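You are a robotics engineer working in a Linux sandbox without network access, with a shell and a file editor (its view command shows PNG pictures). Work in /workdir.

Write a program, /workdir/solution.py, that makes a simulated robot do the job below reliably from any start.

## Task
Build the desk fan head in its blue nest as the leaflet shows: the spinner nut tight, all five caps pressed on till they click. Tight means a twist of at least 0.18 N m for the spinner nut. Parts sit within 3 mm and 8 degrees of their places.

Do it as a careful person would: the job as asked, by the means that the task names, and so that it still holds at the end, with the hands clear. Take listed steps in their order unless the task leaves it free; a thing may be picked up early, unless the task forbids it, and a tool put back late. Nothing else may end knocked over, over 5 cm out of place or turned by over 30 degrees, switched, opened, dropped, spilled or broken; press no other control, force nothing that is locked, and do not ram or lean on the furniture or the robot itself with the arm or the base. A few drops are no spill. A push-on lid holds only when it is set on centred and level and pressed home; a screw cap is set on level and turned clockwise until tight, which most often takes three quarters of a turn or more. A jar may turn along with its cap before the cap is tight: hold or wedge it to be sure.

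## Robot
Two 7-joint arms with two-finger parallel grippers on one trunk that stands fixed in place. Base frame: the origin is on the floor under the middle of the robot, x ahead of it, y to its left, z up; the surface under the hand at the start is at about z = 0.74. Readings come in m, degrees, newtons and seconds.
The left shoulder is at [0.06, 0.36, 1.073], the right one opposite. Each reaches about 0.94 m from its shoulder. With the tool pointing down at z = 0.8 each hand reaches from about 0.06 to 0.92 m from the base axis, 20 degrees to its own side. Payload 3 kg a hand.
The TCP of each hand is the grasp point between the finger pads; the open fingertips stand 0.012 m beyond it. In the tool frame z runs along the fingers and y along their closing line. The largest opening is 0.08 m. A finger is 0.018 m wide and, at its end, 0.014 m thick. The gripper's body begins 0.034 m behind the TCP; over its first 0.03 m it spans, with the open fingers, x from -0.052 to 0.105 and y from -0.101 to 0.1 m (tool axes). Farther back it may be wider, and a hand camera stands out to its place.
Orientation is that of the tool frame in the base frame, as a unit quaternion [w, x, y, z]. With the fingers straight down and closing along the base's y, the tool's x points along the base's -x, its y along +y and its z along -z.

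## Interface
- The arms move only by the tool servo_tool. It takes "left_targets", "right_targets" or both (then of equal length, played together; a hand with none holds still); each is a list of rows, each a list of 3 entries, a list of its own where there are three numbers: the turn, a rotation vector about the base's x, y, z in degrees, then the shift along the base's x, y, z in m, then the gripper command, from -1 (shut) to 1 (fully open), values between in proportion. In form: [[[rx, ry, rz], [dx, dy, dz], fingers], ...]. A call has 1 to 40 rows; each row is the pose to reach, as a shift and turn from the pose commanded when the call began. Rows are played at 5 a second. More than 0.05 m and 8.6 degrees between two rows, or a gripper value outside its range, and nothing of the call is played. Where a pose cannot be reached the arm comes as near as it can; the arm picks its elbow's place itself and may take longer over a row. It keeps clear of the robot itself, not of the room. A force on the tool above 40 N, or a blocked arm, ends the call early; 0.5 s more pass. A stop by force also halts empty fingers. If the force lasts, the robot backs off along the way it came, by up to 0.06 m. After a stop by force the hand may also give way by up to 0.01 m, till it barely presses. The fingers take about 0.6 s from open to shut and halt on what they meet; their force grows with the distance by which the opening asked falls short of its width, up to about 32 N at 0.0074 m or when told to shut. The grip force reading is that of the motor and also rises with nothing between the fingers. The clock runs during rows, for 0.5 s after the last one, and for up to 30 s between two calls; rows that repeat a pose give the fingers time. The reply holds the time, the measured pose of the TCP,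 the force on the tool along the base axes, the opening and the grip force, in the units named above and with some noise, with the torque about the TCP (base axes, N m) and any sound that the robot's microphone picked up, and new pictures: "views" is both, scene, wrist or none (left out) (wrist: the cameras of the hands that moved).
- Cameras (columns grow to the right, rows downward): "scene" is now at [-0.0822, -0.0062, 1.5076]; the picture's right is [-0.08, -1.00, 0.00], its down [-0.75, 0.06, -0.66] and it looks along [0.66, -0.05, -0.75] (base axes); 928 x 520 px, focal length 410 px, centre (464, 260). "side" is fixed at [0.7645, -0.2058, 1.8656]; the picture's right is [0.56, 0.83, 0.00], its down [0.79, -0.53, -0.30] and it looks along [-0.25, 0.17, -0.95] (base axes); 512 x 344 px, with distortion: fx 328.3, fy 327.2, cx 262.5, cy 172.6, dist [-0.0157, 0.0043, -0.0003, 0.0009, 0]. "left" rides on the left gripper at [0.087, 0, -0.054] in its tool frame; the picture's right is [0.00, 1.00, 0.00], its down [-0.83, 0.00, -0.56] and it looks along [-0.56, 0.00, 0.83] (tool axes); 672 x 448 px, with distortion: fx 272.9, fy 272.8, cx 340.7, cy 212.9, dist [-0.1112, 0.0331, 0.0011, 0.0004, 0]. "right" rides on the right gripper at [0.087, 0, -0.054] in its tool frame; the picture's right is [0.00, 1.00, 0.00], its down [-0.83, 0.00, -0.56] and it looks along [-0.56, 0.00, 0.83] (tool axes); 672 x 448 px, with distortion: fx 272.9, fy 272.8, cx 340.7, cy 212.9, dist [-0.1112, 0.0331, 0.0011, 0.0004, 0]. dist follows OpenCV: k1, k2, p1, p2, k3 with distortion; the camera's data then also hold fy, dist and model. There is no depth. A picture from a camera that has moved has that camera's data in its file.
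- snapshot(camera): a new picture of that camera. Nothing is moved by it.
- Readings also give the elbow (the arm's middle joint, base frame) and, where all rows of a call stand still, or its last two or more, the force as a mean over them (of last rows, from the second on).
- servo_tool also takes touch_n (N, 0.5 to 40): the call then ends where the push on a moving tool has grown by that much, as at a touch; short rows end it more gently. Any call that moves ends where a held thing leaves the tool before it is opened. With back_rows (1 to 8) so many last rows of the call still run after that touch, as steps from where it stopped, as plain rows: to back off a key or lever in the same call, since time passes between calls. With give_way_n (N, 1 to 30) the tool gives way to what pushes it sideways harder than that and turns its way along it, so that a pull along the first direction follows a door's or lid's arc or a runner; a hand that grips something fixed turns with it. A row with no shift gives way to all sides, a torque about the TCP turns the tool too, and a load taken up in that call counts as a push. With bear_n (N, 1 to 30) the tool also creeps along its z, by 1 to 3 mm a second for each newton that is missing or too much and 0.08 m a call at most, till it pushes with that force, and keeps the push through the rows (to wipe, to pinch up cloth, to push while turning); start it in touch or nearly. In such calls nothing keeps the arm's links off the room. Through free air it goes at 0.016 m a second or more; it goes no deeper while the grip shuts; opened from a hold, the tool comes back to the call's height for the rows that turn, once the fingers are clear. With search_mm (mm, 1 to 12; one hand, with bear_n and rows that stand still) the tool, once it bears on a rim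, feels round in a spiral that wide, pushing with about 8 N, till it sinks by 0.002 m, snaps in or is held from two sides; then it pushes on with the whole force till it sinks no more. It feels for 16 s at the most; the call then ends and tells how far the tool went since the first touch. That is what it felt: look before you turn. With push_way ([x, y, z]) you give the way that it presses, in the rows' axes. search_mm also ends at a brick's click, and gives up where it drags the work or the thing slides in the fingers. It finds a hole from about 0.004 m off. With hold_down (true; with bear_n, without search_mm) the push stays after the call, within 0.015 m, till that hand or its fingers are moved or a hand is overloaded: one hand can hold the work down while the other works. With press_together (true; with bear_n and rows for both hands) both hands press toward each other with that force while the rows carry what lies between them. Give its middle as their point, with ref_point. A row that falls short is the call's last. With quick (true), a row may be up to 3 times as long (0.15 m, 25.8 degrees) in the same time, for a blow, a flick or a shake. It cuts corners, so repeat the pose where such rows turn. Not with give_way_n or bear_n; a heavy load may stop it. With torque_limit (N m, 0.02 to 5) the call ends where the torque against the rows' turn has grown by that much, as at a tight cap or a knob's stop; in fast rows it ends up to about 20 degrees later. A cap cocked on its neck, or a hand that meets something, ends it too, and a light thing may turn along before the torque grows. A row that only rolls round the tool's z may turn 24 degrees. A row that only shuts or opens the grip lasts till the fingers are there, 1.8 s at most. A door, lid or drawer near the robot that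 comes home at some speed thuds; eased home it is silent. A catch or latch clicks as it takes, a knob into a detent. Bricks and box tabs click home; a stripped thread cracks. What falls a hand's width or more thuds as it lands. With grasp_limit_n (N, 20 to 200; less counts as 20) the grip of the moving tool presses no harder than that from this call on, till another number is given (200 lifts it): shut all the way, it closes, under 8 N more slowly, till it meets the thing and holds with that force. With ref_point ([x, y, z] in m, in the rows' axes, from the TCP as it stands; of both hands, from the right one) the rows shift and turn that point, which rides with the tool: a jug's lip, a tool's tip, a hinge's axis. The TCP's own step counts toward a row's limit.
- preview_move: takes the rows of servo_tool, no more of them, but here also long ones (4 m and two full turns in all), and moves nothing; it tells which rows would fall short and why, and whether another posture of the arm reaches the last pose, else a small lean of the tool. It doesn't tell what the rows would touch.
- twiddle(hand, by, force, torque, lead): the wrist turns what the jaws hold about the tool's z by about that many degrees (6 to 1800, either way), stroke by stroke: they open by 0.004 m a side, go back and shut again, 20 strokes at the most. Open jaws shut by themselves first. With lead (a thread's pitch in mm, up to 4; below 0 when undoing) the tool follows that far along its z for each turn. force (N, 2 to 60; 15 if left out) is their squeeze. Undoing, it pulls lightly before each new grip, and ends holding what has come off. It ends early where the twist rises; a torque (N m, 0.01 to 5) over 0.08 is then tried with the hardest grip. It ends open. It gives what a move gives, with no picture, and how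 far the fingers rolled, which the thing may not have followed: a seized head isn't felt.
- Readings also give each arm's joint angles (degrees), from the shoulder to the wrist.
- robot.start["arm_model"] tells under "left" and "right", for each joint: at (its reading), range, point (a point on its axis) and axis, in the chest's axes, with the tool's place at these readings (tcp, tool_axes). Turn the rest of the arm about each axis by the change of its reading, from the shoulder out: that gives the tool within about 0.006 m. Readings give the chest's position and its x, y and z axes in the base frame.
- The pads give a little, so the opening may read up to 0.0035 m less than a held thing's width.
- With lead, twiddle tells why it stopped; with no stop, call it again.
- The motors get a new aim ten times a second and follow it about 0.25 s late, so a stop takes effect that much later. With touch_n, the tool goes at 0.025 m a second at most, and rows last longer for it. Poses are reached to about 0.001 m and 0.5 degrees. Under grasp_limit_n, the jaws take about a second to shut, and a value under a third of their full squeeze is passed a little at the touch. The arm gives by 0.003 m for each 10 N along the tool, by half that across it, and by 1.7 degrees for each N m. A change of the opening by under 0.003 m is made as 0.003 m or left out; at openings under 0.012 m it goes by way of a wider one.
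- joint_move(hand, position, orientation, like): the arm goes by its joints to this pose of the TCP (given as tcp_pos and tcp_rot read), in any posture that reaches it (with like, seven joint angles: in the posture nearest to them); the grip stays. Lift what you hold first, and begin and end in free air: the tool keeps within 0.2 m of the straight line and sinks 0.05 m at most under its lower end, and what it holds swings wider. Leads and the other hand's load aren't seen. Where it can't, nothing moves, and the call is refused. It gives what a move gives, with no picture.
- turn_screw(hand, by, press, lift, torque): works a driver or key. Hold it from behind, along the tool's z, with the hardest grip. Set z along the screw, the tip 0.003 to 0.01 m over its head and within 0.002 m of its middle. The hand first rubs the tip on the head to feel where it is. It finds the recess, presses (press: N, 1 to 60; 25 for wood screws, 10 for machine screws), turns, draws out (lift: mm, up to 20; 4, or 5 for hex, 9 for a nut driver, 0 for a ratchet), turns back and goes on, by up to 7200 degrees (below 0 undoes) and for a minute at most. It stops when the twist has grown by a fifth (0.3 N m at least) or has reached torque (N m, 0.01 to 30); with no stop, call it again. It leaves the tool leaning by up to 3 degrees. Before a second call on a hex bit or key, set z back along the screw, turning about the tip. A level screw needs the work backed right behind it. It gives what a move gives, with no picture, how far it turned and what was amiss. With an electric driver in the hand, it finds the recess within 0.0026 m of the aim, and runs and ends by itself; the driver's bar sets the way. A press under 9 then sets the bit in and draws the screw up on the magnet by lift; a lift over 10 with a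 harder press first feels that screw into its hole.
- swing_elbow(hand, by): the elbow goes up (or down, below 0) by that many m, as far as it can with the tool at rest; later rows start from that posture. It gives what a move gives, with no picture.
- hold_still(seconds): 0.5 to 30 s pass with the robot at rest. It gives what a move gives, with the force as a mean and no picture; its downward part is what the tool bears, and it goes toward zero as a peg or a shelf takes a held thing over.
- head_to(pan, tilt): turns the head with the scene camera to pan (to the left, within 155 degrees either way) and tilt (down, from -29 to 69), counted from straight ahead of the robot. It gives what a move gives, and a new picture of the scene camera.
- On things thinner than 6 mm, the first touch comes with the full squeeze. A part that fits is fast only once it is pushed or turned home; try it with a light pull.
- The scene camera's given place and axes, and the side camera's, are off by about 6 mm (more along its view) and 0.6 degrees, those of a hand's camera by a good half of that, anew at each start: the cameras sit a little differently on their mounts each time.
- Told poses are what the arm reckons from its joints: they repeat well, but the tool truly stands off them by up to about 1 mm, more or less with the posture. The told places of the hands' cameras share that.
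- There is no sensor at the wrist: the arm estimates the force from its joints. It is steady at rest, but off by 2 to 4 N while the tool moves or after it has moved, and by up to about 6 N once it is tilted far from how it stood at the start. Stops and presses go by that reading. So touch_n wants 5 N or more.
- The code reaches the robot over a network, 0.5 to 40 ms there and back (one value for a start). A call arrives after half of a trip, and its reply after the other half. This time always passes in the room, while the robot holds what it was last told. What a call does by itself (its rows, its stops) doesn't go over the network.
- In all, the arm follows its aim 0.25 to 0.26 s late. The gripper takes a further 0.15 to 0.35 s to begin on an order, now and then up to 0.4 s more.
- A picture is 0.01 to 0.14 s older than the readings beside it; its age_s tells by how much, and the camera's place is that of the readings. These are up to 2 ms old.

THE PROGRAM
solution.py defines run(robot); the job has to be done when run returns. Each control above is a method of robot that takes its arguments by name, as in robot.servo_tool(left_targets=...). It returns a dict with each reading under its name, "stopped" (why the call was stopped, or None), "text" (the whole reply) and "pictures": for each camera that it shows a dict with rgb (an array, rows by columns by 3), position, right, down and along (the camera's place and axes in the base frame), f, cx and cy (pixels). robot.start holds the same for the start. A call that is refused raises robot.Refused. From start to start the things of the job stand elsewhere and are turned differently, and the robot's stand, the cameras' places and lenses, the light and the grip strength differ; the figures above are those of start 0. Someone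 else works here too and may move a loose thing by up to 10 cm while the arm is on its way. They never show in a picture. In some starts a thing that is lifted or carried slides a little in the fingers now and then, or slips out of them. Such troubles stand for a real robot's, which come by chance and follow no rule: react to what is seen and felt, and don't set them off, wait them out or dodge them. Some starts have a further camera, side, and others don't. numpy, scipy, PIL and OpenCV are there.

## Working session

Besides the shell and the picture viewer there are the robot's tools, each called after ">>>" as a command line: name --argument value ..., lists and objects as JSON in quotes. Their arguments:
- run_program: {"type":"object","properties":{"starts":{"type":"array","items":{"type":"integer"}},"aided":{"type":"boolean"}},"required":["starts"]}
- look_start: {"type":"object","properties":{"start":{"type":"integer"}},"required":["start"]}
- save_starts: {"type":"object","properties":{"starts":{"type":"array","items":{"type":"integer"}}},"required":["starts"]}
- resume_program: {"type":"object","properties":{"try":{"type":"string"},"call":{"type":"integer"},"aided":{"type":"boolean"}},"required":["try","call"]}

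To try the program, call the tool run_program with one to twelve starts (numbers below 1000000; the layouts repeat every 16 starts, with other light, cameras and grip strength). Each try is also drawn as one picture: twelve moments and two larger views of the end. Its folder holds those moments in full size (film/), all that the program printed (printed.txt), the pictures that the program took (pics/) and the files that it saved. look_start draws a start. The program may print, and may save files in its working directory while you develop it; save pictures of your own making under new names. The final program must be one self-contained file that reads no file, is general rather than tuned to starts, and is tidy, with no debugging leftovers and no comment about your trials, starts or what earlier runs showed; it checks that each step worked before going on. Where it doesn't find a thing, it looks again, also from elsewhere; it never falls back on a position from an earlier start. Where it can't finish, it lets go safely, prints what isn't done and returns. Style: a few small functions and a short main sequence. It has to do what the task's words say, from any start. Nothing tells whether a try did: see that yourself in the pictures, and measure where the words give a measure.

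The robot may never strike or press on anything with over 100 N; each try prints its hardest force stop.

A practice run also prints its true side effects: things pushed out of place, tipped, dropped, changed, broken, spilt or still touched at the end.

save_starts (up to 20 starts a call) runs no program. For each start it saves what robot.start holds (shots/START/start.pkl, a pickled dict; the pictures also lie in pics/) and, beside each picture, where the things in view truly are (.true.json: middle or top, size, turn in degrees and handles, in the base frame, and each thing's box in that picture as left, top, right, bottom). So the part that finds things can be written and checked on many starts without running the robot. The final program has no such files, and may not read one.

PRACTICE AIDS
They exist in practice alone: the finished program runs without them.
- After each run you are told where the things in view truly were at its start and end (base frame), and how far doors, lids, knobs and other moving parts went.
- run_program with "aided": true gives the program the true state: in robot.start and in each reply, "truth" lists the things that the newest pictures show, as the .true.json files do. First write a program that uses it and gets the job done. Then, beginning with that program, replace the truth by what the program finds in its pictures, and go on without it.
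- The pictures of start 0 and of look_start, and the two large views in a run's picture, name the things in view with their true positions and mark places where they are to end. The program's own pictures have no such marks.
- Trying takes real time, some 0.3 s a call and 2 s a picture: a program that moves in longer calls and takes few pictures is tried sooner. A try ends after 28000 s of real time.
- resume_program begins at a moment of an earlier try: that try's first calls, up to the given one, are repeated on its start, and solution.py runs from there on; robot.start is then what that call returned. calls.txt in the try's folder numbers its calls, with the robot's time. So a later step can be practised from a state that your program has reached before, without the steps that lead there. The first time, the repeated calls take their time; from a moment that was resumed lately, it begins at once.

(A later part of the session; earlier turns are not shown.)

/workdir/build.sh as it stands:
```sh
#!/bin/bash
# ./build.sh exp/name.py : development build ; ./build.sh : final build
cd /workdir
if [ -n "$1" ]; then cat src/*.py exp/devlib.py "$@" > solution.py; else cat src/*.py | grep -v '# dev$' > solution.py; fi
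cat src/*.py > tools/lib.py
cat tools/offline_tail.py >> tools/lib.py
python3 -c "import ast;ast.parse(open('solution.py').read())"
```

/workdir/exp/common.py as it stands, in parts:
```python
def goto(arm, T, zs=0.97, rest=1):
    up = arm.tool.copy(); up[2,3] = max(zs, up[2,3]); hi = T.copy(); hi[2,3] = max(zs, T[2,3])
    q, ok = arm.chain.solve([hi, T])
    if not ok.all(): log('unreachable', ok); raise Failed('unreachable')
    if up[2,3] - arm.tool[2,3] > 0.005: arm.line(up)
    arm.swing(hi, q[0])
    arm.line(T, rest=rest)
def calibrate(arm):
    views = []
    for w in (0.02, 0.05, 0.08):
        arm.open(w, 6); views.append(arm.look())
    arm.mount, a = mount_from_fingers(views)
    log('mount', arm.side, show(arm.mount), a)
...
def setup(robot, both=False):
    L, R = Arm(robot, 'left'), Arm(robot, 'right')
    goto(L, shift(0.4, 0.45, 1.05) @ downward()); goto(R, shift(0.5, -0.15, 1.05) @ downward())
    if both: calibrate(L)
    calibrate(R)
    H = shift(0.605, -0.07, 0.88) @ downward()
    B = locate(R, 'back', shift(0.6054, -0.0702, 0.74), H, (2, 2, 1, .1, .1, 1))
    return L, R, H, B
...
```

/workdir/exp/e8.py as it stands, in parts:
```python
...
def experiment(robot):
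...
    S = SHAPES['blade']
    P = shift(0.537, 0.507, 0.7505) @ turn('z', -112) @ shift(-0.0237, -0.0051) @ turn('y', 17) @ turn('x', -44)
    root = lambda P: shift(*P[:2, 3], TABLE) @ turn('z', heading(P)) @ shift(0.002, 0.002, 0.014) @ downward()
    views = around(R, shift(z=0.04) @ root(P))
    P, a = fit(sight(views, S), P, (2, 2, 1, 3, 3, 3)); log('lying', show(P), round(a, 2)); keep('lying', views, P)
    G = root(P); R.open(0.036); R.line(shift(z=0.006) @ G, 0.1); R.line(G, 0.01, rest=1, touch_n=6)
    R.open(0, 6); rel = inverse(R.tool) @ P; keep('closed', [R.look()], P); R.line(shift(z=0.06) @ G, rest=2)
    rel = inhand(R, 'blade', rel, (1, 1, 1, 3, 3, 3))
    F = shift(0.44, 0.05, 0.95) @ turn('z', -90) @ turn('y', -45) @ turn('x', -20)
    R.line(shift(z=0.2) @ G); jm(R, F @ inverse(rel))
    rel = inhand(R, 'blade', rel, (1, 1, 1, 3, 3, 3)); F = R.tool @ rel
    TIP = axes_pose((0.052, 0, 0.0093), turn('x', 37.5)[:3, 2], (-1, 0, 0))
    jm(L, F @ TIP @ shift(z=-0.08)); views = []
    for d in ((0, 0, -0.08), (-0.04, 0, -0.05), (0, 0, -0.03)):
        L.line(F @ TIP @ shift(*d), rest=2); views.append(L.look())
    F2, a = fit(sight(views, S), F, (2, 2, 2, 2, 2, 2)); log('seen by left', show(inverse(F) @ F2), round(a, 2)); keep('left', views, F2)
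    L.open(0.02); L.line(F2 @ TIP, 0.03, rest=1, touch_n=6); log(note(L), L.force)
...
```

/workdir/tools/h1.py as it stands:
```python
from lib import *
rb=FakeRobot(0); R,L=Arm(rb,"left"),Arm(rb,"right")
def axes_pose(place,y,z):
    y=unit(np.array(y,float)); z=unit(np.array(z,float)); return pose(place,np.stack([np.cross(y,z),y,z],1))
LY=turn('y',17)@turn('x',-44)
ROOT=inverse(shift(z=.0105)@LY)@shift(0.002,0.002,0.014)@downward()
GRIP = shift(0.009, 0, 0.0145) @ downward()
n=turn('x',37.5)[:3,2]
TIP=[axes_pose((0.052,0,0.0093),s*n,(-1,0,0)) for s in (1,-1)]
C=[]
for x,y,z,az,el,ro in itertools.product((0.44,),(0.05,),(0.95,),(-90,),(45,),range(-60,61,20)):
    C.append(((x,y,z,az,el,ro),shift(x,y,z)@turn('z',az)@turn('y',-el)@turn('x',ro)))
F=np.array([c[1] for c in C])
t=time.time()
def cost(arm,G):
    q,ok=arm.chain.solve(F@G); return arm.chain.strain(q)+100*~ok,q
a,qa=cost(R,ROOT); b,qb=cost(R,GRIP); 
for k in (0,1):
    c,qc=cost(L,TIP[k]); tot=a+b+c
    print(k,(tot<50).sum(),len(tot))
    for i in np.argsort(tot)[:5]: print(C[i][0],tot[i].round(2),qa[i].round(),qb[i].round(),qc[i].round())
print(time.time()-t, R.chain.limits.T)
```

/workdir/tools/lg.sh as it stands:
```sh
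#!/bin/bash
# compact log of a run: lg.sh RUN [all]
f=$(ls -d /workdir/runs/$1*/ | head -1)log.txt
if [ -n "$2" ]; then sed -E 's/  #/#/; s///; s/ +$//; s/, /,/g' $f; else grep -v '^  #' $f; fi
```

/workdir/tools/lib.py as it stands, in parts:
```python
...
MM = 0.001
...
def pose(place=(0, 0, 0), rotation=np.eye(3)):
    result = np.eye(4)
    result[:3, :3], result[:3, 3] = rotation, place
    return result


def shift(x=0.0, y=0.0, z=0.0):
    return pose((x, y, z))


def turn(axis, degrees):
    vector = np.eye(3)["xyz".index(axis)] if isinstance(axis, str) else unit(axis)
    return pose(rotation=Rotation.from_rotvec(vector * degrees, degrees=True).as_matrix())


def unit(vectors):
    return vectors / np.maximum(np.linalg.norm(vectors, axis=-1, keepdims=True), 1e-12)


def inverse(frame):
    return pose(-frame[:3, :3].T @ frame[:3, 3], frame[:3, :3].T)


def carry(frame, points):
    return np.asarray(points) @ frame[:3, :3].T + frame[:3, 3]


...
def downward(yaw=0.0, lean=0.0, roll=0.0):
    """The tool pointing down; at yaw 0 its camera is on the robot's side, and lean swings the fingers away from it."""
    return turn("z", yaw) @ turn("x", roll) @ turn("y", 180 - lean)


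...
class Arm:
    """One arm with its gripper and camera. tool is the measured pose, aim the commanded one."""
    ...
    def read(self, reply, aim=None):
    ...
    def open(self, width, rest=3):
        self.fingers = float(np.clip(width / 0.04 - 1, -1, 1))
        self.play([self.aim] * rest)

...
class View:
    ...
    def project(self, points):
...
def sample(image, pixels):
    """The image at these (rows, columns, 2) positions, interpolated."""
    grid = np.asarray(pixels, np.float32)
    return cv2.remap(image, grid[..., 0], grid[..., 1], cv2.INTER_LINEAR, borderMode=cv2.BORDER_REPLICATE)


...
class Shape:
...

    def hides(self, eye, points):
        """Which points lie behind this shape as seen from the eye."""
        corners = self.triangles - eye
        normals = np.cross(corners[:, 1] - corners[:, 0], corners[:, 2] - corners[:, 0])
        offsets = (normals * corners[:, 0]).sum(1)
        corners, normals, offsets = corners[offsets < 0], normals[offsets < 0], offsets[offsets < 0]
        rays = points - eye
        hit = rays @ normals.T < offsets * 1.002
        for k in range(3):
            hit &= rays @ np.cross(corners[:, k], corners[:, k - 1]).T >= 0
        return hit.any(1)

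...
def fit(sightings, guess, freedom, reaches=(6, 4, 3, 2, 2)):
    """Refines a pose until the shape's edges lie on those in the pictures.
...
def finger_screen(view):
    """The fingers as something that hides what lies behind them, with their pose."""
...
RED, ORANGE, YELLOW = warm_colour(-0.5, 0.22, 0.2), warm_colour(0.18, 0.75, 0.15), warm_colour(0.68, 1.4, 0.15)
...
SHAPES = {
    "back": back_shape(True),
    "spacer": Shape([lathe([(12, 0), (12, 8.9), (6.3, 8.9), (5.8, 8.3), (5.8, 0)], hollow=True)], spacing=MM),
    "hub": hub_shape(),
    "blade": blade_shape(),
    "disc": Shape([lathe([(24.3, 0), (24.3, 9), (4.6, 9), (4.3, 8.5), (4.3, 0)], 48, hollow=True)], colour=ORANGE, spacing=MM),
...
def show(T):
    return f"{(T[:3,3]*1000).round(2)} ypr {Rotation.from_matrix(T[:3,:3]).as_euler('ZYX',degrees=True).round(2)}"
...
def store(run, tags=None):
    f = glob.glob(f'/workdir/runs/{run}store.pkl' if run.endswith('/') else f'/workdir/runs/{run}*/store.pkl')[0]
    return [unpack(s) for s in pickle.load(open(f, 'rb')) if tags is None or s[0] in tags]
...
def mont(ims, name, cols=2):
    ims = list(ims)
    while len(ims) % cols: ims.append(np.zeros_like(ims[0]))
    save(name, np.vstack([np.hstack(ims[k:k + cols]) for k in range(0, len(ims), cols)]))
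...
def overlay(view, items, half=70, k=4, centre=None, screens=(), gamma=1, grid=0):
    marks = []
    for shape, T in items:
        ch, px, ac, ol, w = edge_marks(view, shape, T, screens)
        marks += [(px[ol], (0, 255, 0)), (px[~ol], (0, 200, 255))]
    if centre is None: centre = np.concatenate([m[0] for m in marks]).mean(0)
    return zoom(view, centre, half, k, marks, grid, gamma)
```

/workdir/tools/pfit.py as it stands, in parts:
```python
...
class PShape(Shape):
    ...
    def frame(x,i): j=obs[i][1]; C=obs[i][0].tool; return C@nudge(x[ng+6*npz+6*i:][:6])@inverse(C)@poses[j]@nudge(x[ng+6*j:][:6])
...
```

View /workdir/tmp/a.png

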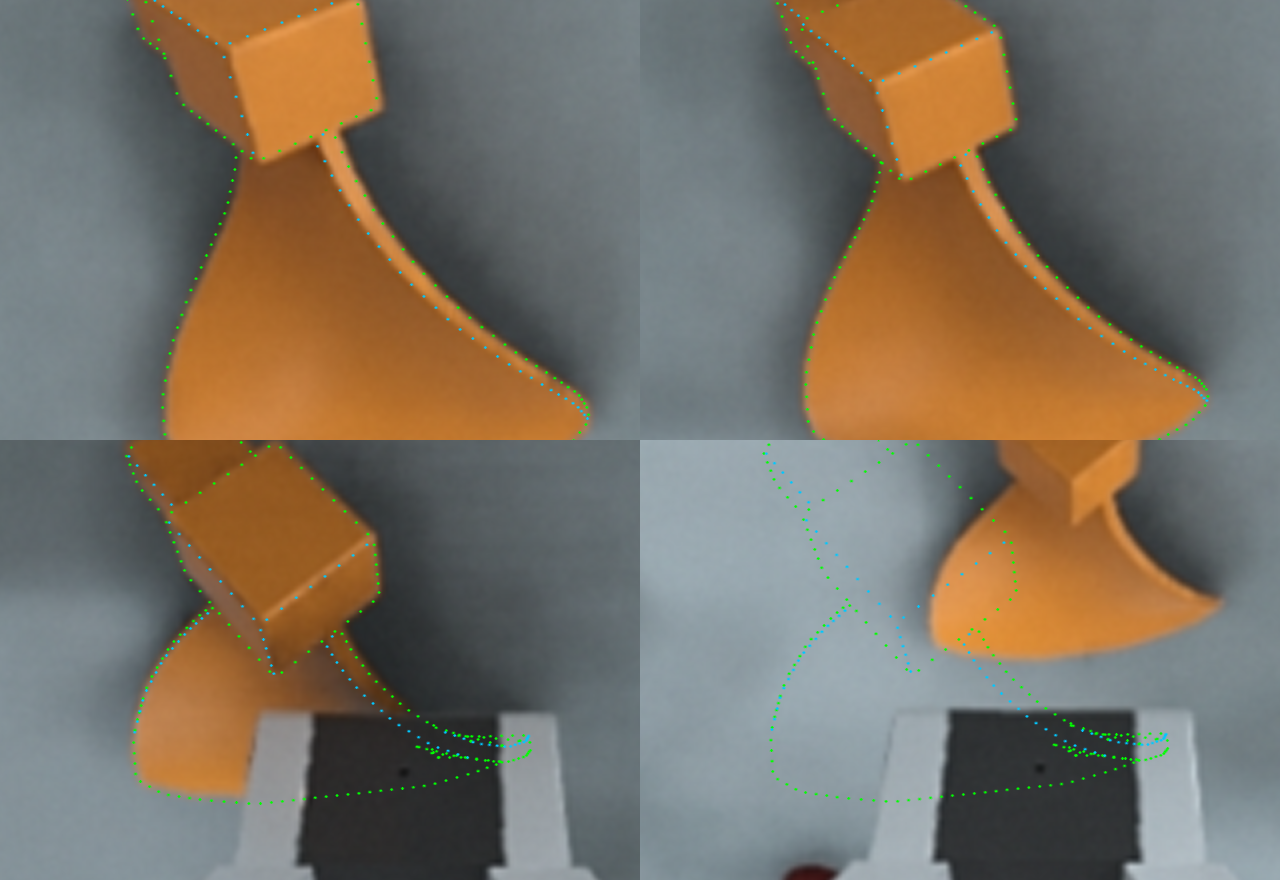

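```bash
cd /workdir && python3 - <<'E'
s=open('exp/e8.py').read()
s=s.replace("""    L, R, H, B = setup(robot, True)
""","""    R, L = Arm(robot, 'left'), Arm(robot, 'right')
    goto(R, shift(0.4, 0.45, 1.05) @ downward()); goto(L, shift(0.4, -0.45, 1.05) @ downward()); calibrate(L); calibrate(R)
""").replace("shift(0.53237, -0.22555, 0.7505) @ turn('z', 132) @","shift(0.537, 0.507, 0.7505) @ turn('z', -112) @ shift(-0.0237, -0.0051) @")
s=s.replace("shift(0.44, -0.05, 0.95) @ turn('z', 90) @ turn('y', -45) @ turn('x', 40)","shift(0.44, 0.05, 0.95) @ turn('z', -90) @ turn('y', -45) @ turn('x', -20)")
open('exp/e8.py','w').write(s)
E
./build.sh exp/common.py exp/e8.py; cd tools; sed -i 's/L,R=Arm(rb,.left.),Arm(rb,.right.)/R,L=Arm(rb,"left"),Arm(rb,"right")/; s/(0.42,0.5),(-0.1,0,0.1),(0.9,),(60,90,120),(20,35,50),range(-90,91,30)/(0.44,),(0.05,),(0.95,),(-90,),(45,),range(-60,61,20)/' h1.py; python3 h1.py
```

```text
0 3 7
(0.44, 0.05, 0.95, -90, 45, -60) 0.77 [  14.    7.    7.  139.   77.   66. -129.] [  12.   31.   11.  103.   38.  102. -105.] [ 32.  -1.   7. 138.  76.  34.  -1.]
(0.44, 0.05, 0.95, -90, 45, -40) 1.22 [  21.   -1.    6.  148.  100.   50. -146.] [  13.   16.    9.  120.   46.   82. -108.] [ 33.  -1.   7. 138.  75.  34. -20.]
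(0.44, 0.05, 0.95, -90, 45, -20) 1.84 [  26.   -4.    7.  152.  133.   41. -173.] [  18.    4.    6.  135.   58.   61. -113.] [ 33.  -1.   7. 139.  76.  34. -40.]
(0.44, 0.05, 0.95, -90, 45, 0) 102.92 [ -5.  22.  35. 160. -13. -27. -45.] [  28.   -5.    4.  146.   77.   38. -121.] [ 34.  -2.   7. 139.  76.  34. -60.]
(0.44, 0.05, 0.95, -90, 45, 20) 103.57 [116.  56. -56. 160.  24. -27.  11.] [  33.   -6.    9.  148.  116.   18. -150.] [ 34.  -2.   7. 140.  76.  34. -80.]
1 2 7
(0.44, 0.05, 0.95, -90, 45, -60) 0.78 [  14.    7.    7.  139.   77.   66. -129.] [  12.   31.   11.  103.   38.  102. -105.] [  32.   -1.    7.  138.   76.   34. -181.]
(0.44, 0.05, 0.95, -90, 45, -40) 2.01 [  21.   -1.    6.  148.  100.   50. -146.] [  13.   16.    9.  120.   46.   82. -108.] [  33.   -1.    7.  138.   75.   34. -200.]
(0.44, 0.05, 0.95, -90, 45, -20) 102.83 [  26.   -4.    7.  152.  133.   41. -173.] [  18.    4.    6.  135.   58.   61. -113.] [  35.   -1.    6.  139.   75.   34. -203.]
(0.44, 0.05, 0.95, -90, 45, 0) 203.91 [ -5.  22.  35. 160. -13. -27. -45.] [  28.   -5.    4.  146.   77.   38. -121.] [  35.   -2.    6.  139.   75.   34. -203.]
(0.44, 0.05, 0.95, -90, 45, 20) 204.56 [116.  56. -56. 160.  24. -27.  11.] [  33.   -6.    9.  148.  116.   18. -150.] [  34.   -2.    7.  140.   75.   33. -203.]
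0.06868410110473633 [[-158.  -93. -158.   38. -158.  -27. -203.]
 [ 158.   93.  158.  160.  158.  173.  113.]]
```

```bash
cd /workdir && sed -i "s/turn('y', -45) @ turn('x', -20)/turn('y', -45) @ turn('x', -60)/" exp/e8.py && ./build.sh exp/common.py exp/e8.py
```

```text
(no output)
```

>>> run_program --starts '[9]'

```text
start 9: the program ran to its end; ended at 68 s after 58 calls; force stops 0; side effects: none; picture: runs/020_start9/film.png
truly, at the start (base frame, m): spacer ring middle [0.583, -0.256, 0.744], turned 87.0 degrees; impeller hub middle [0.548, -0.319, 0.746], turned -20.0 degrees; fan blade middle [0.537, 0.507, 0.748], turned -112.0 degrees; fan blade middle [0.521, 0.315, 0.769], turned 0.0 degrees; fan blade middle [0.462, 0.223, 0.749], turned -94.0 degrees; fan blade middle [0.799, 0.092, 0.748], turned -128.0 degrees; fan blade middle [0.573, 0.161, 0.751], turned -133.0 degrees; fan blade middle [0.497, -0.026, 0.748], turned -3.0 degrees; clamp disc middle [0.735, -0.487, 0.744], turned 7.0 degrees; rim ring middle [0.729, 0.32, 0.755], turned -111.0 degrees; wire front guard middle [0.716, -0.296, 0.759], turned -78.0 degrees; spinner nut middle [0.679, 0.126, 0.748], turned -130.0 degrees; stud cap middle [0.515, -0.088, 0.747], turned 74.0 degrees; stud cap middle [0.568, -0.188, 0.747], turned -15.0 degrees; stud cap middle [0.58, -0.141, 0.747], turned 73.0 degrees; stud cap middle [0.474, -0.415, 0.747], turned -73.0 degrees
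truly, at the end (base frame, m): spacer ring middle [0.583, -0.256, 0.744], turned 87.0 degrees; impeller hub middle [0.548, -0.319, 0.746], turned -20.0 degrees; fan blade middle [0.557, 0.002, 0.747], turned 9.0 degrees; fan blade middle [0.521, 0.315, 0.769], turned 0.0 degrees; fan blade middle [0.462, 0.223, 0.749], turned -94.0 degrees; fan blade middle [0.799, 0.092, 0.748], turned -128.0 degrees; fan blade middle [0.573, 0.161, 0.751], turned -133.0 degrees; fan blade middle [0.497, -0.026, 0.748], turned -3.0 degrees; clamp disc middle [0.735, -0.487, 0.744], turned 7.0 degrees; rim ring middle [0.729, 0.32, 0.755], turned -111.0 degrees; wire front guard middle [0.716, -0.296, 0.759], turned -78.0 degrees; spinner nut middle [0.679, 0.126, 0.748], turned -130.0 degrees; stud cap middle [0.515, -0.088, 0.747], turned 74.0 degrees; stud cap middle [0.568, -0.188, 0.747], turned -15.0 degrees; stud cap middle [0.58, -0.141, 0.747], turned 73.0 degrees; stud cap middle [0.474, -0.415, 0.747], turned -73.0 degrees
```

```bash
cd /workdir && tools/lg.sh 020 all | tail -n +15 | cut -c1-200;  cd tools; python3 -c "
from lib import *
S=store('020')
ims=[overlay(v,[(SHAPES['blade'],s[-1])],(168,112),1.5) for s in S for v in s[-2][-2:]]
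print([(s[0],len(s[-2])) for s in S])
mont(ims,'a.png',4)
"
```

```text
#20 ser l t27 p[483.1,476.6,793.8] F[1.0,-2.8,1.5] w79.7
#22 ser l t28 p[542.4,528.7,793.7] F[-1.1,-1.4,2.6] w79.7
lying [540.87 531.54 749.51] ypr [-111.73   16.66  -44.  ] 0.73
#24 ser l t30 p[542.3,528.6,793.8] F[-1.0,-1.4,2.6] w36.1
#25 ser l t31 p[541.6,528.8,760.2] F[0.6,-2.2,1.7] w36.1
#26 ser l t33 p[541.7,528.4,753.7] F[0.5,-1.6,1.9] w36.1 {'touch_n': 6}
#27 ser l t35 p[541.6,528.4,753.8] F[1.3,-0.5,1.5] w12.0
#29 ser l t36 p[541.4,529.5,814.5] F[0.2,-2.2,0.2] w12.0
inhand blade [ 0.05 -0.21 -0.14] ypr [0.46 0.63 0.12] 0.09 w 0.012
#31 ser l t38 p[541.5,528.7,954.3] F[0.0,-0.9,-1.6] w12.0
ik [ True] [[  14.    7.    7.  139.   77.   66. -129.]]
#32 joi l t40 p[443.3,52.1,953.2] F[-2.3,-1.6,2.7] w12.0
inhand blade [-0.24  0.34 -0.54] ypr [-0.58 -0.69  0.66] 0.09 w 0.012
ik [ True] [[ 31. -12.   1. 143.  63.  42.   8.]]
#34 joi r t43 p[448.5,-38.7,1047.5] F[-2.3,-1.0,0.3] w79.6
#35 ser r t44 p[448.6,-38.8,1047.3] F[-2.2,-0.9,0.0] w79.6
#37 ser r t45 p[485.8,-28.3,1014.8] F[-0.4,1.6,2.6] w79.6
#39 ser r t46 p[448.5,-3.9,1010.7] F[0.3,1.0,0.6] w79.6
seen by left [ 1.19 -0.19  1.22] ypr [ 1.95  0.26 -0.13] 0.08
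#41 ser r t48 p[448.6,-4.0,1010.7] F[0.1,0.9,0.7] w20.3
#42 ser r t50 p[449.6,9.4,996.7] F[0.8,-0.4,2.0] w20.4 {'touch_n': 6} stopped in row 5 (right hand): the force on the tool changed by as much as was asked; the commanded pose now lies on the row's lin
stopped in row 5 (right hand): the force on the tool changed by as much as was asked; the commanded pose now lies on the row's line,as far along as the tool got [ 0.8 -0.4  2. ]
#43 ser r t52 p[449.4,9.1,996.8] F[-0.1,-0.4,1.3] w0.0
both 0.0 [-0.1 -0.4  1.3] [-2.3 -1.6  2.7]
#46 ser l t54 p[444.1,52.3,952.7] F[-2.5,-2.4,2.7] w40.0  heard: thud
inhand blade [0.06 0.03 0.05] ypr [-0.43  0.04  0.59] 0.09 w 0.0
#48 ser l t56 p[454.3,87.4,970.2] F[-2.5,-2.1,-0.8] w40.0
#49 ser l t58 p[497.0,39.4,1006.7] F[-2.4,-2.3,1.9] w40.0
#51 ser l t59 p[479.5,60.7,971.6] F[-3.8,-2.3,3.5] w40.0
seen by right [ 0.18 -0.36 -0.05] ypr [-0.35  0.13  0.09] 0.06
#53 ser l t61 p[479.5,60.7,971.6] F[-3.8,-2.3,3.4] w24.1
#54 ser l t63 p[453.2,49.1,960.9] F[-3.0,-2.0,2.1] w24.1 {'touch_n': 6}
#55 ser l t65 p[453.3,49.0,960.9] F[-3.1,-1.7,2.2] w0.0
both 0.0 [-0.1 -0.4  1.3] [-3.1 -1.7  2.2]
#56 ser r t67 p[449.4,9.4,996.7] F[0.5,0.2,1.4] w20.0
#57 ser r t68 p[450.8,-33.5,1038.6] F[0.3,-0.1,0.7] w20.0
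width 0.0
inhand blade [ 0.06 -0.36  0.02] ypr [-0.28  1.12  0.73] 0.03 w 0.0
vs canonical [-1.47 -1.38 -0.04] ypr [ 0.29  1.2  -0.64]
cpu 0.95146902
[('lying', 3), ('closed', 1), ('inhand', 1), ('inhand', 1), ('left', 3), ('both', 2), ('inhand', 1), ('right', 2), ('inhand', 1)]
```

View /workdir/tmp/a.png

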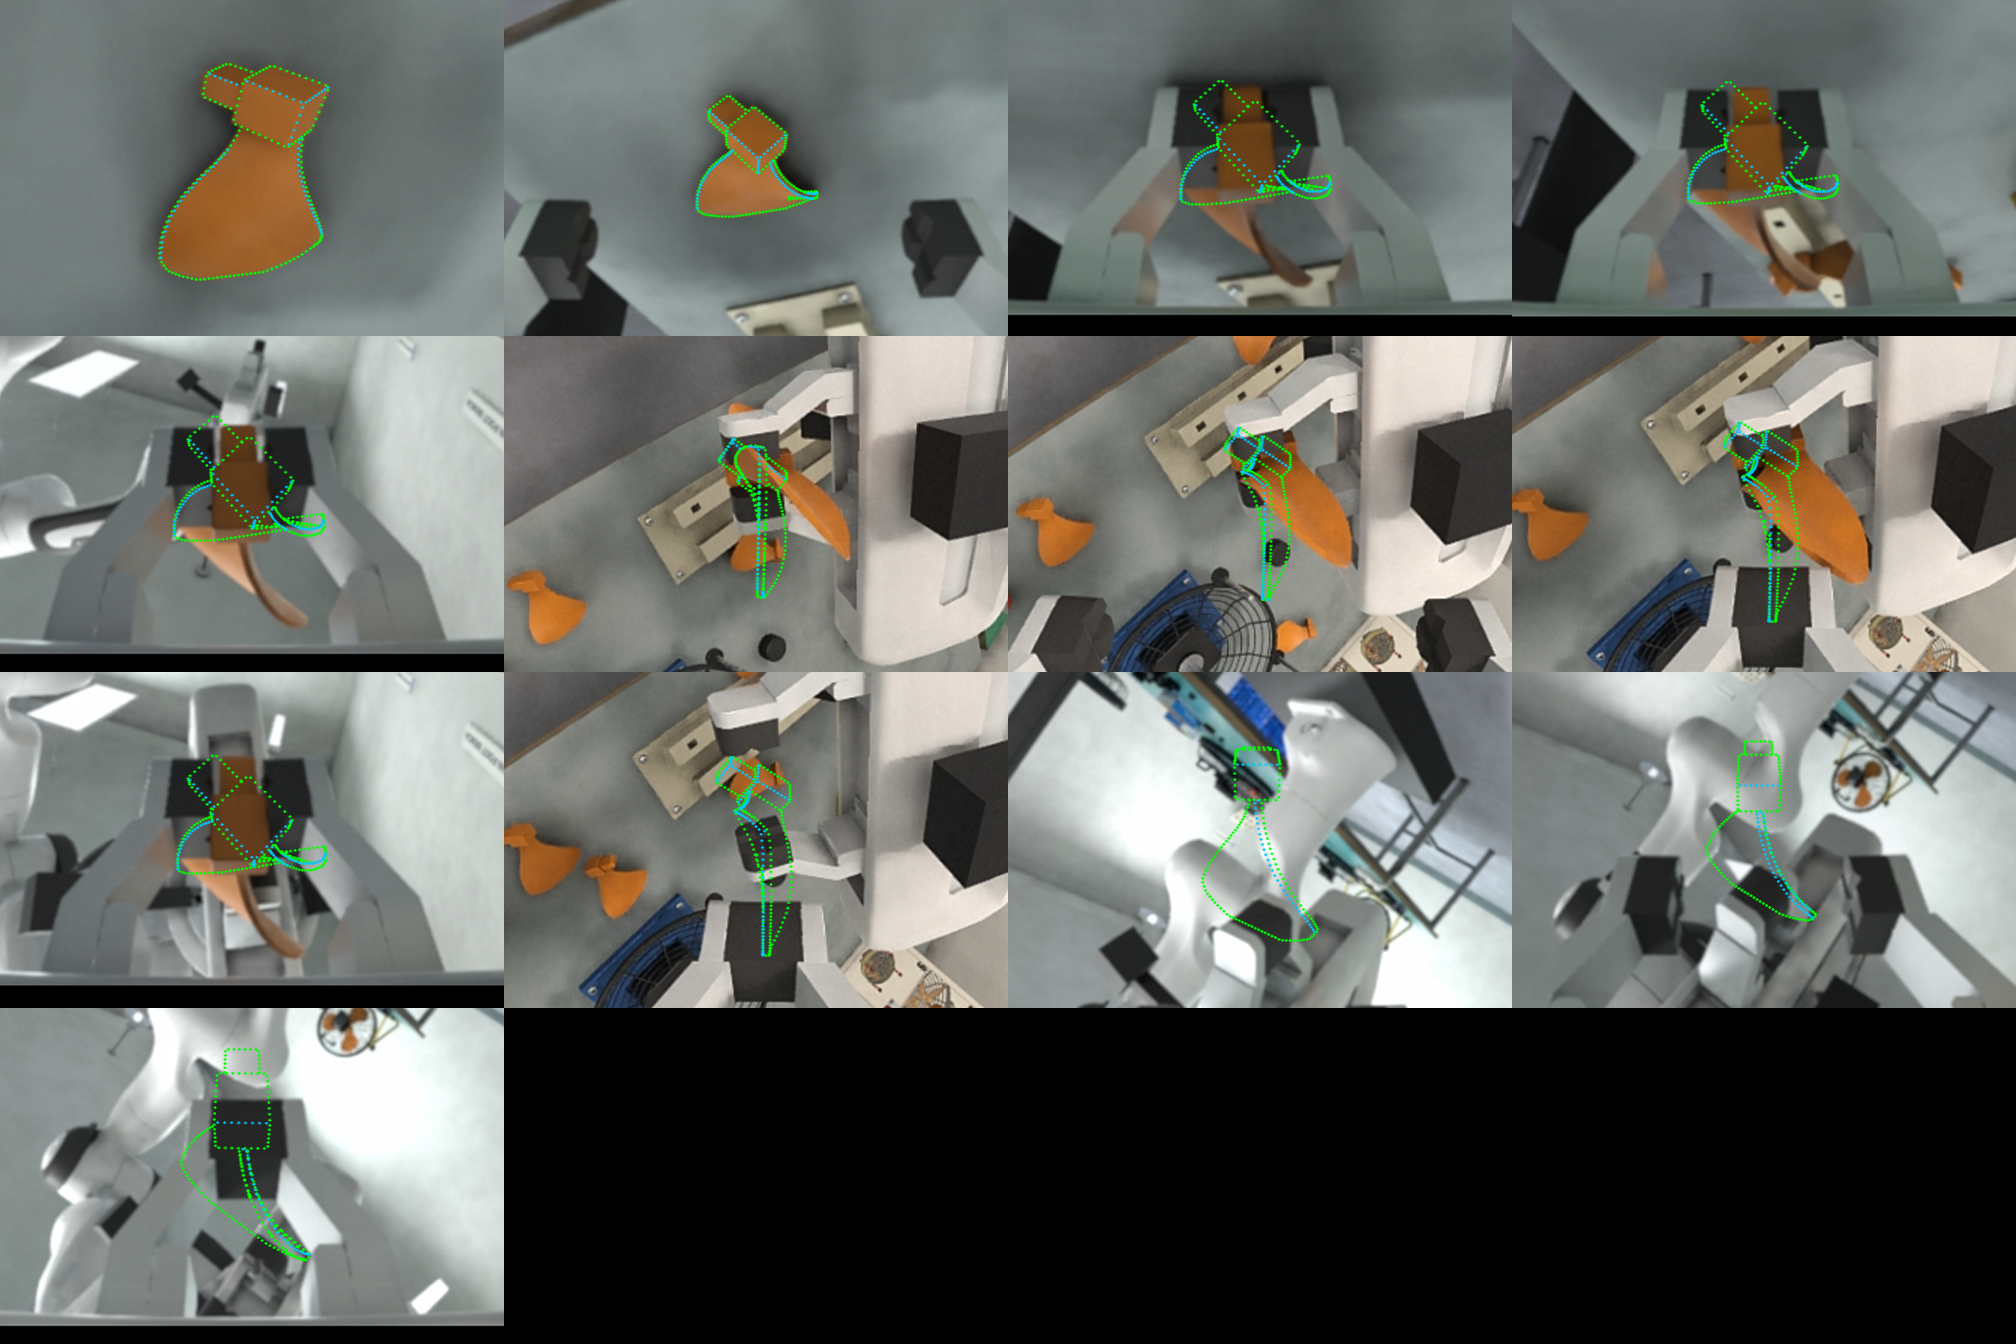

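```bash
cd /workdir && python3 - <<'E'
s=open('src/40_shapes.py').read()
s=s.replace("""    def hides(self, eye, points):""","""    def scatter(self, count):
        \"\"\"Points spread evenly over the surface, and their normals scaled by the area that each stands for.\"\"\"
        first, second, third = self.triangles.transpose(1, 0, 2)
        normals = np.cross(second - first, third - first) / 2
        total = np.cumsum(np.linalg.norm(normals, axis=1))
        index = np.arange(count)
        owner = np.searchsorted(total, (index + 0.5) / count * total[-1])
        depth, side = np.sqrt(index * 0.7548777 % 1)[:, None], (index * 0.5698403 % 1)[:, None]
        points = first[owner] * (1 - depth) + (second[owner] * (1 - side) + third[owner] * side) * depth
        return points, unit(normals[owner]) * total[-1] / count

    def hides(self, eye, points):""")
open('src/40_shapes.py','w').write(s)
s=open('src/10_geometry.py').read()
s=s.replace("""def shift(x=0.0""","""def poses(places, twists):
    \"\"\"Many poses from their places and rotation vectors in degrees.\"\"\"
    result = np.tile(np.eye(4), (len(places), 1, 1))
    result[:, :3, :3], result[:, :3, 3] = Rotation.from_rotvec(twists, degrees=True).as_matrix(), places
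    return result


def shift(x=0.0""")
s=s.replace("""    return np.asarray(points) @ frame[:3, :3].T + frame[:3, 3]
""","""    \"\"\"Points taken along by a pose, or by each of many poses.\"\"\"
    offset = frame[:3, 3] if frame.ndim == 2 else frame[:, None, :3, 3]
    return np.asarray(points) @ frame[..., :3, :3].swapaxes(-1, -2) + offset
""")
s=s.replace("""    return pose(-frame[:3, :3].T @ frame[:3, 3], frame[:3, :3].T)
""","""    return np.linalg.inv(frame)
""")
open('src/10_geometry.py','w').write(s)
E
cat > src/52_search.py <<'E'

def silhouette(view, shape, frame):
    """The pixels that a shape covers."""
    mask = np.zeros(view.rgb.shape[:2], np.uint8)
    corners = carry(frame, shape.triangles.reshape(-1, 3))
    ahead = ((corners - view.camera[:3, 3]) @ view.camera[:3, 2] > 10 * MM).reshape(-1, 3).all(1)
    for triangle in np.clip(view.project(corners), -2000, 3000).reshape(-1, 3, 2)[ahead]:
        cv2.fillConvexPoly(mask, np.round(triangle * 16).astype(np.int32), 1, cv2.LINE_8, 4)
    return mask > 0


def overlap(clues, spots, frames):
    """For each pose, the share of the shape's surface that lies on its colour less the share that lies off it.

    clues are (view, image) pairs; the image is 1 on the colour, -1 off it and 0 where it tells nothing.
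    """
    points, areas = spots
    placed, total = carry(frames, points), 0
    for view, image in clues:
        ways = carry(inverse(frames), view.camera[None, :3, 3]) - points
        distances = np.sqrt(np.einsum("npk,npk->np", ways, ways))
        sizes = np.maximum(np.einsum("npk,pk->np", ways, areas), 0) / distances ** 3 * distances.mean() ** 2
        total = total + (sizes * sample(image, view.project(placed))).sum(1)
    return total / len(clues) / (np.linalg.norm(areas, axis=1).sum() / 4)


def evolve(score, seeds, middle, spread, rounds=14, size=500):
    """The pose with the best score, bred from the seeds; spread (mm and degrees, about the middle) shrinks on the way."""
    random = np.random.default_rng(0)
    frames = seeds[np.argsort(-score(seeds))]
    for age in range(rounds):
        parents = frames[:max(int(60 * 0.75 ** age), 2)]
        steps = random.normal(size=(len(parents), size // len(parents), 6)) * spread * 0.87 ** age
        steps[:, 0] = 0
        changes = poses(steps[..., :3].reshape(-1, 3) * MM + middle, steps[..., 3:].reshape(-1, 3)) @ shift(*-middle)
        broods = parents[:, None] @ changes.reshape(len(parents), -1, 4, 4)
        values = score(broods.reshape(-1, 4, 4)).reshape(len(parents), -1)
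        frames = broods[np.arange(len(parents)), values.argmax(1)][np.argsort(-values.max(1))]
    return frames[0], values.max()
E
./build.sh exp/common.py exp/e8.py; cd tools; cat > h2.py <<'E'
from lib import *
S=store('020'); B=SHAPES['blade']; spots=B.scatter(160); mid=spots[0].mean(0)
def clue(v):
    own=ORANGE(v.rgb); e=2*own-1
    m=silhouette(v,*finger_screen(v)); e[m]=np.maximum(e[m],0)
    return v,e
ims=[]
for i in (1,2,3):
    v=S[i][-2][0]; P=S[i][-1]
    t=time.time()
    seeds=np.array([P@shift(*mid)@turn('y',p)@turn('x',r)@shift(*-mid) for r in range(-60,61,10) for p in range(-30,31,10)])
    c=[clue(v)]
    F,val=evolve(lambda f:overlap(c,spots,f),seeds,mid,np.array([2,2,2,6,6,6]))
    F2,a=fit([(v,B,[finger_screen(v)])],F,(3,3,3,6,6,6))
    print(time.time()-t,val,a); print(show(downward()@inverse(v.tool)@F)); print(show(downward()@inverse(v.tool)@F2))
    ims.append(overlay(v,[(B,F2)],(110,110),3,screens=[finger_screen(v)]))
mont(ims,'a.png',3)
E
python3 h2.py
```

```text
0.1492149829864502 0.5380423424534432 0.056574472067636904
[-12.17   5.28   3.17] ypr [-25.09  30.29   0.2 ]
[-12.18   4.29   2.26] ypr [-28.58  32.78   0.23]
0.1401360034942627 0.5463424785921456 0.13260004688498303
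[-13.31   2.12   5.03] ypr [-4.3  35.24 26.92]
[-14.27   1.48   5.49] ypr [-4.39 36.96 26.36]
0.14662981033325195 0.5571354877210389 0.09595002643847506
[-4.26 -2.91 11.12] ypr [ -20.71   35.01 -109.19]
[-3.92 -2.41 11.13] ypr [ -22.39   35.11 -111.63]
```

View /workdir/tmp/a.png

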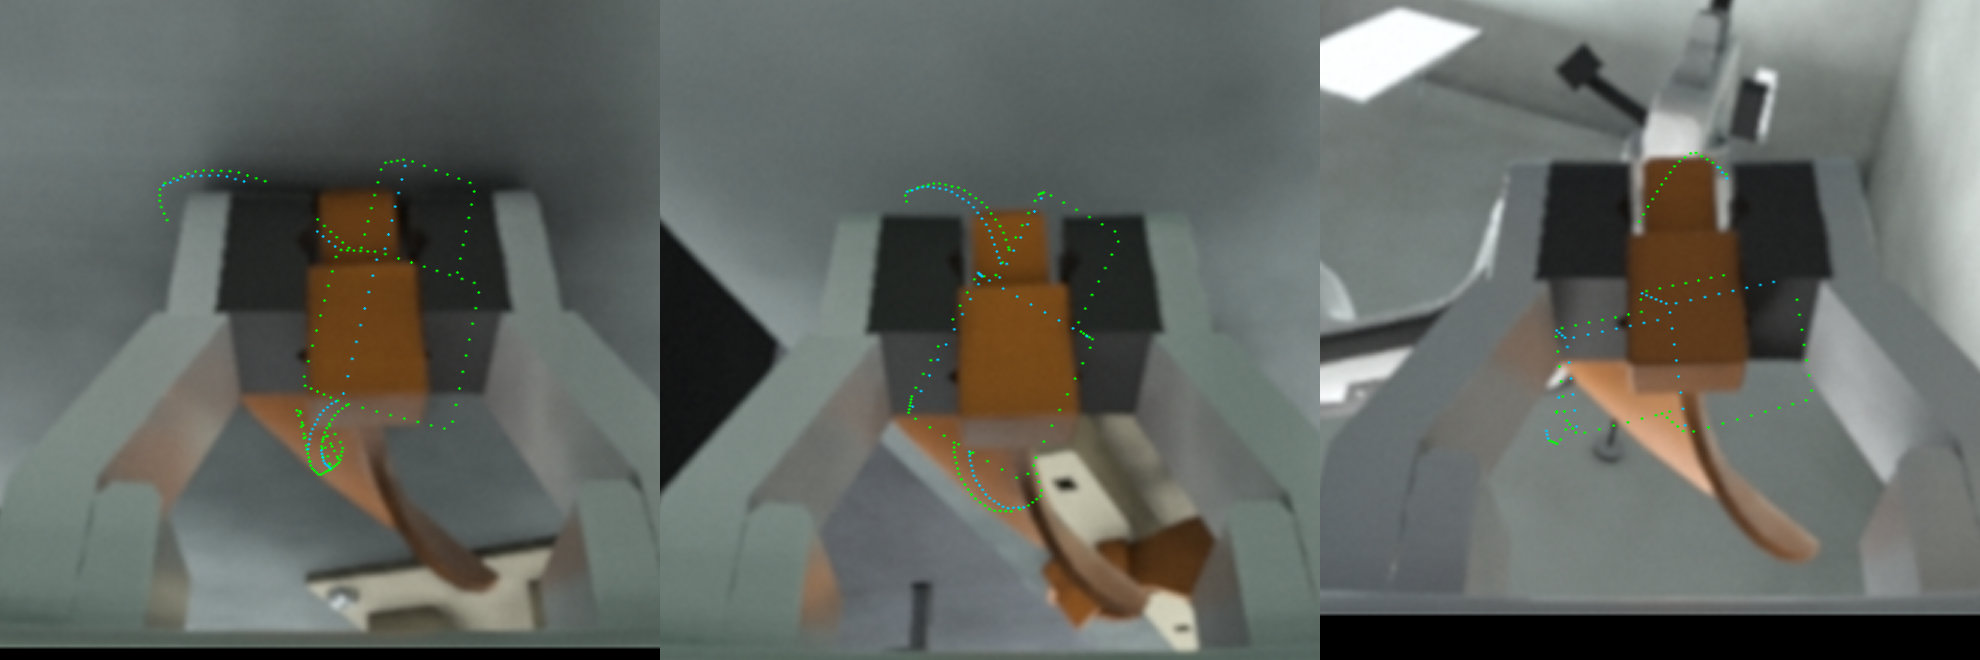

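```bash
cd /workdir/tools; cat > h2.py <<'E'
from lib import *
S=store('020'); B=SHAPES['blade']; spots=B.scatter(200); mid=np.array([0,0,.007])
def clue(v):
    own=ORANGE(v.rgb); e=2*own-1
    m=silhouette(v,*finger_screen(v)); e[m]=np.maximum(e[m],0)
    return v,e
ims=[]
for i in (1,2,3):
    v=S[i][-2][0]; P=S[i][-1]
    t=time.time()
    seeds=np.array([v.tool@downward()@shift(x*MM,0,z*MM)@turn('y',p) for x in range(-10,8,2) for z in range(-16,4,2) for p in range(-30,31,5)])
    c=[clue(v)]
    F,val=evolve(lambda f:overlap(c,spots,f),seeds,mid,np.array([1,0,1,0,3,0]),6)
    F2,a=fit([(v,B,[finger_screen(v)])],F,(3,.5,3,1,6,1))
    print(time.time()-t,val,a); print(show(downward()@inverse(v.tool)@F)); print(show(downward()@inverse(v.tool)@F2))
    ims.append(overlay(v,[(B,F2)],(110,110),3,screens=[finger_screen(v)]))
mont(ims,'a.png',3)
E
python3 h2.py
```

```text
0.16850519180297852 0.5743419563058421 0.17862170173646252
[-15.8    0.     3.91] ypr [ 0.   44.53  0.  ]
[-15.3   -0.21   2.8 ] ypr [ 0.3  47.27  0.32]
0.15081071853637695 0.5599140603852277 0.3588237757428909
[-13.06   0.     4.9 ] ypr [-0.   13.81 -0.  ]
[-12.37   0.31   5.35] ypr [-0.48 11.76  0.12]
0.14929795265197754 0.5359361585840298 0.3189394149370207
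[-8.52  0.    2.92] ypr [-0.  47.8 -0. ]
[-9.06  0.03  2.99] ypr [ 0.5  52.22  0.48]
```

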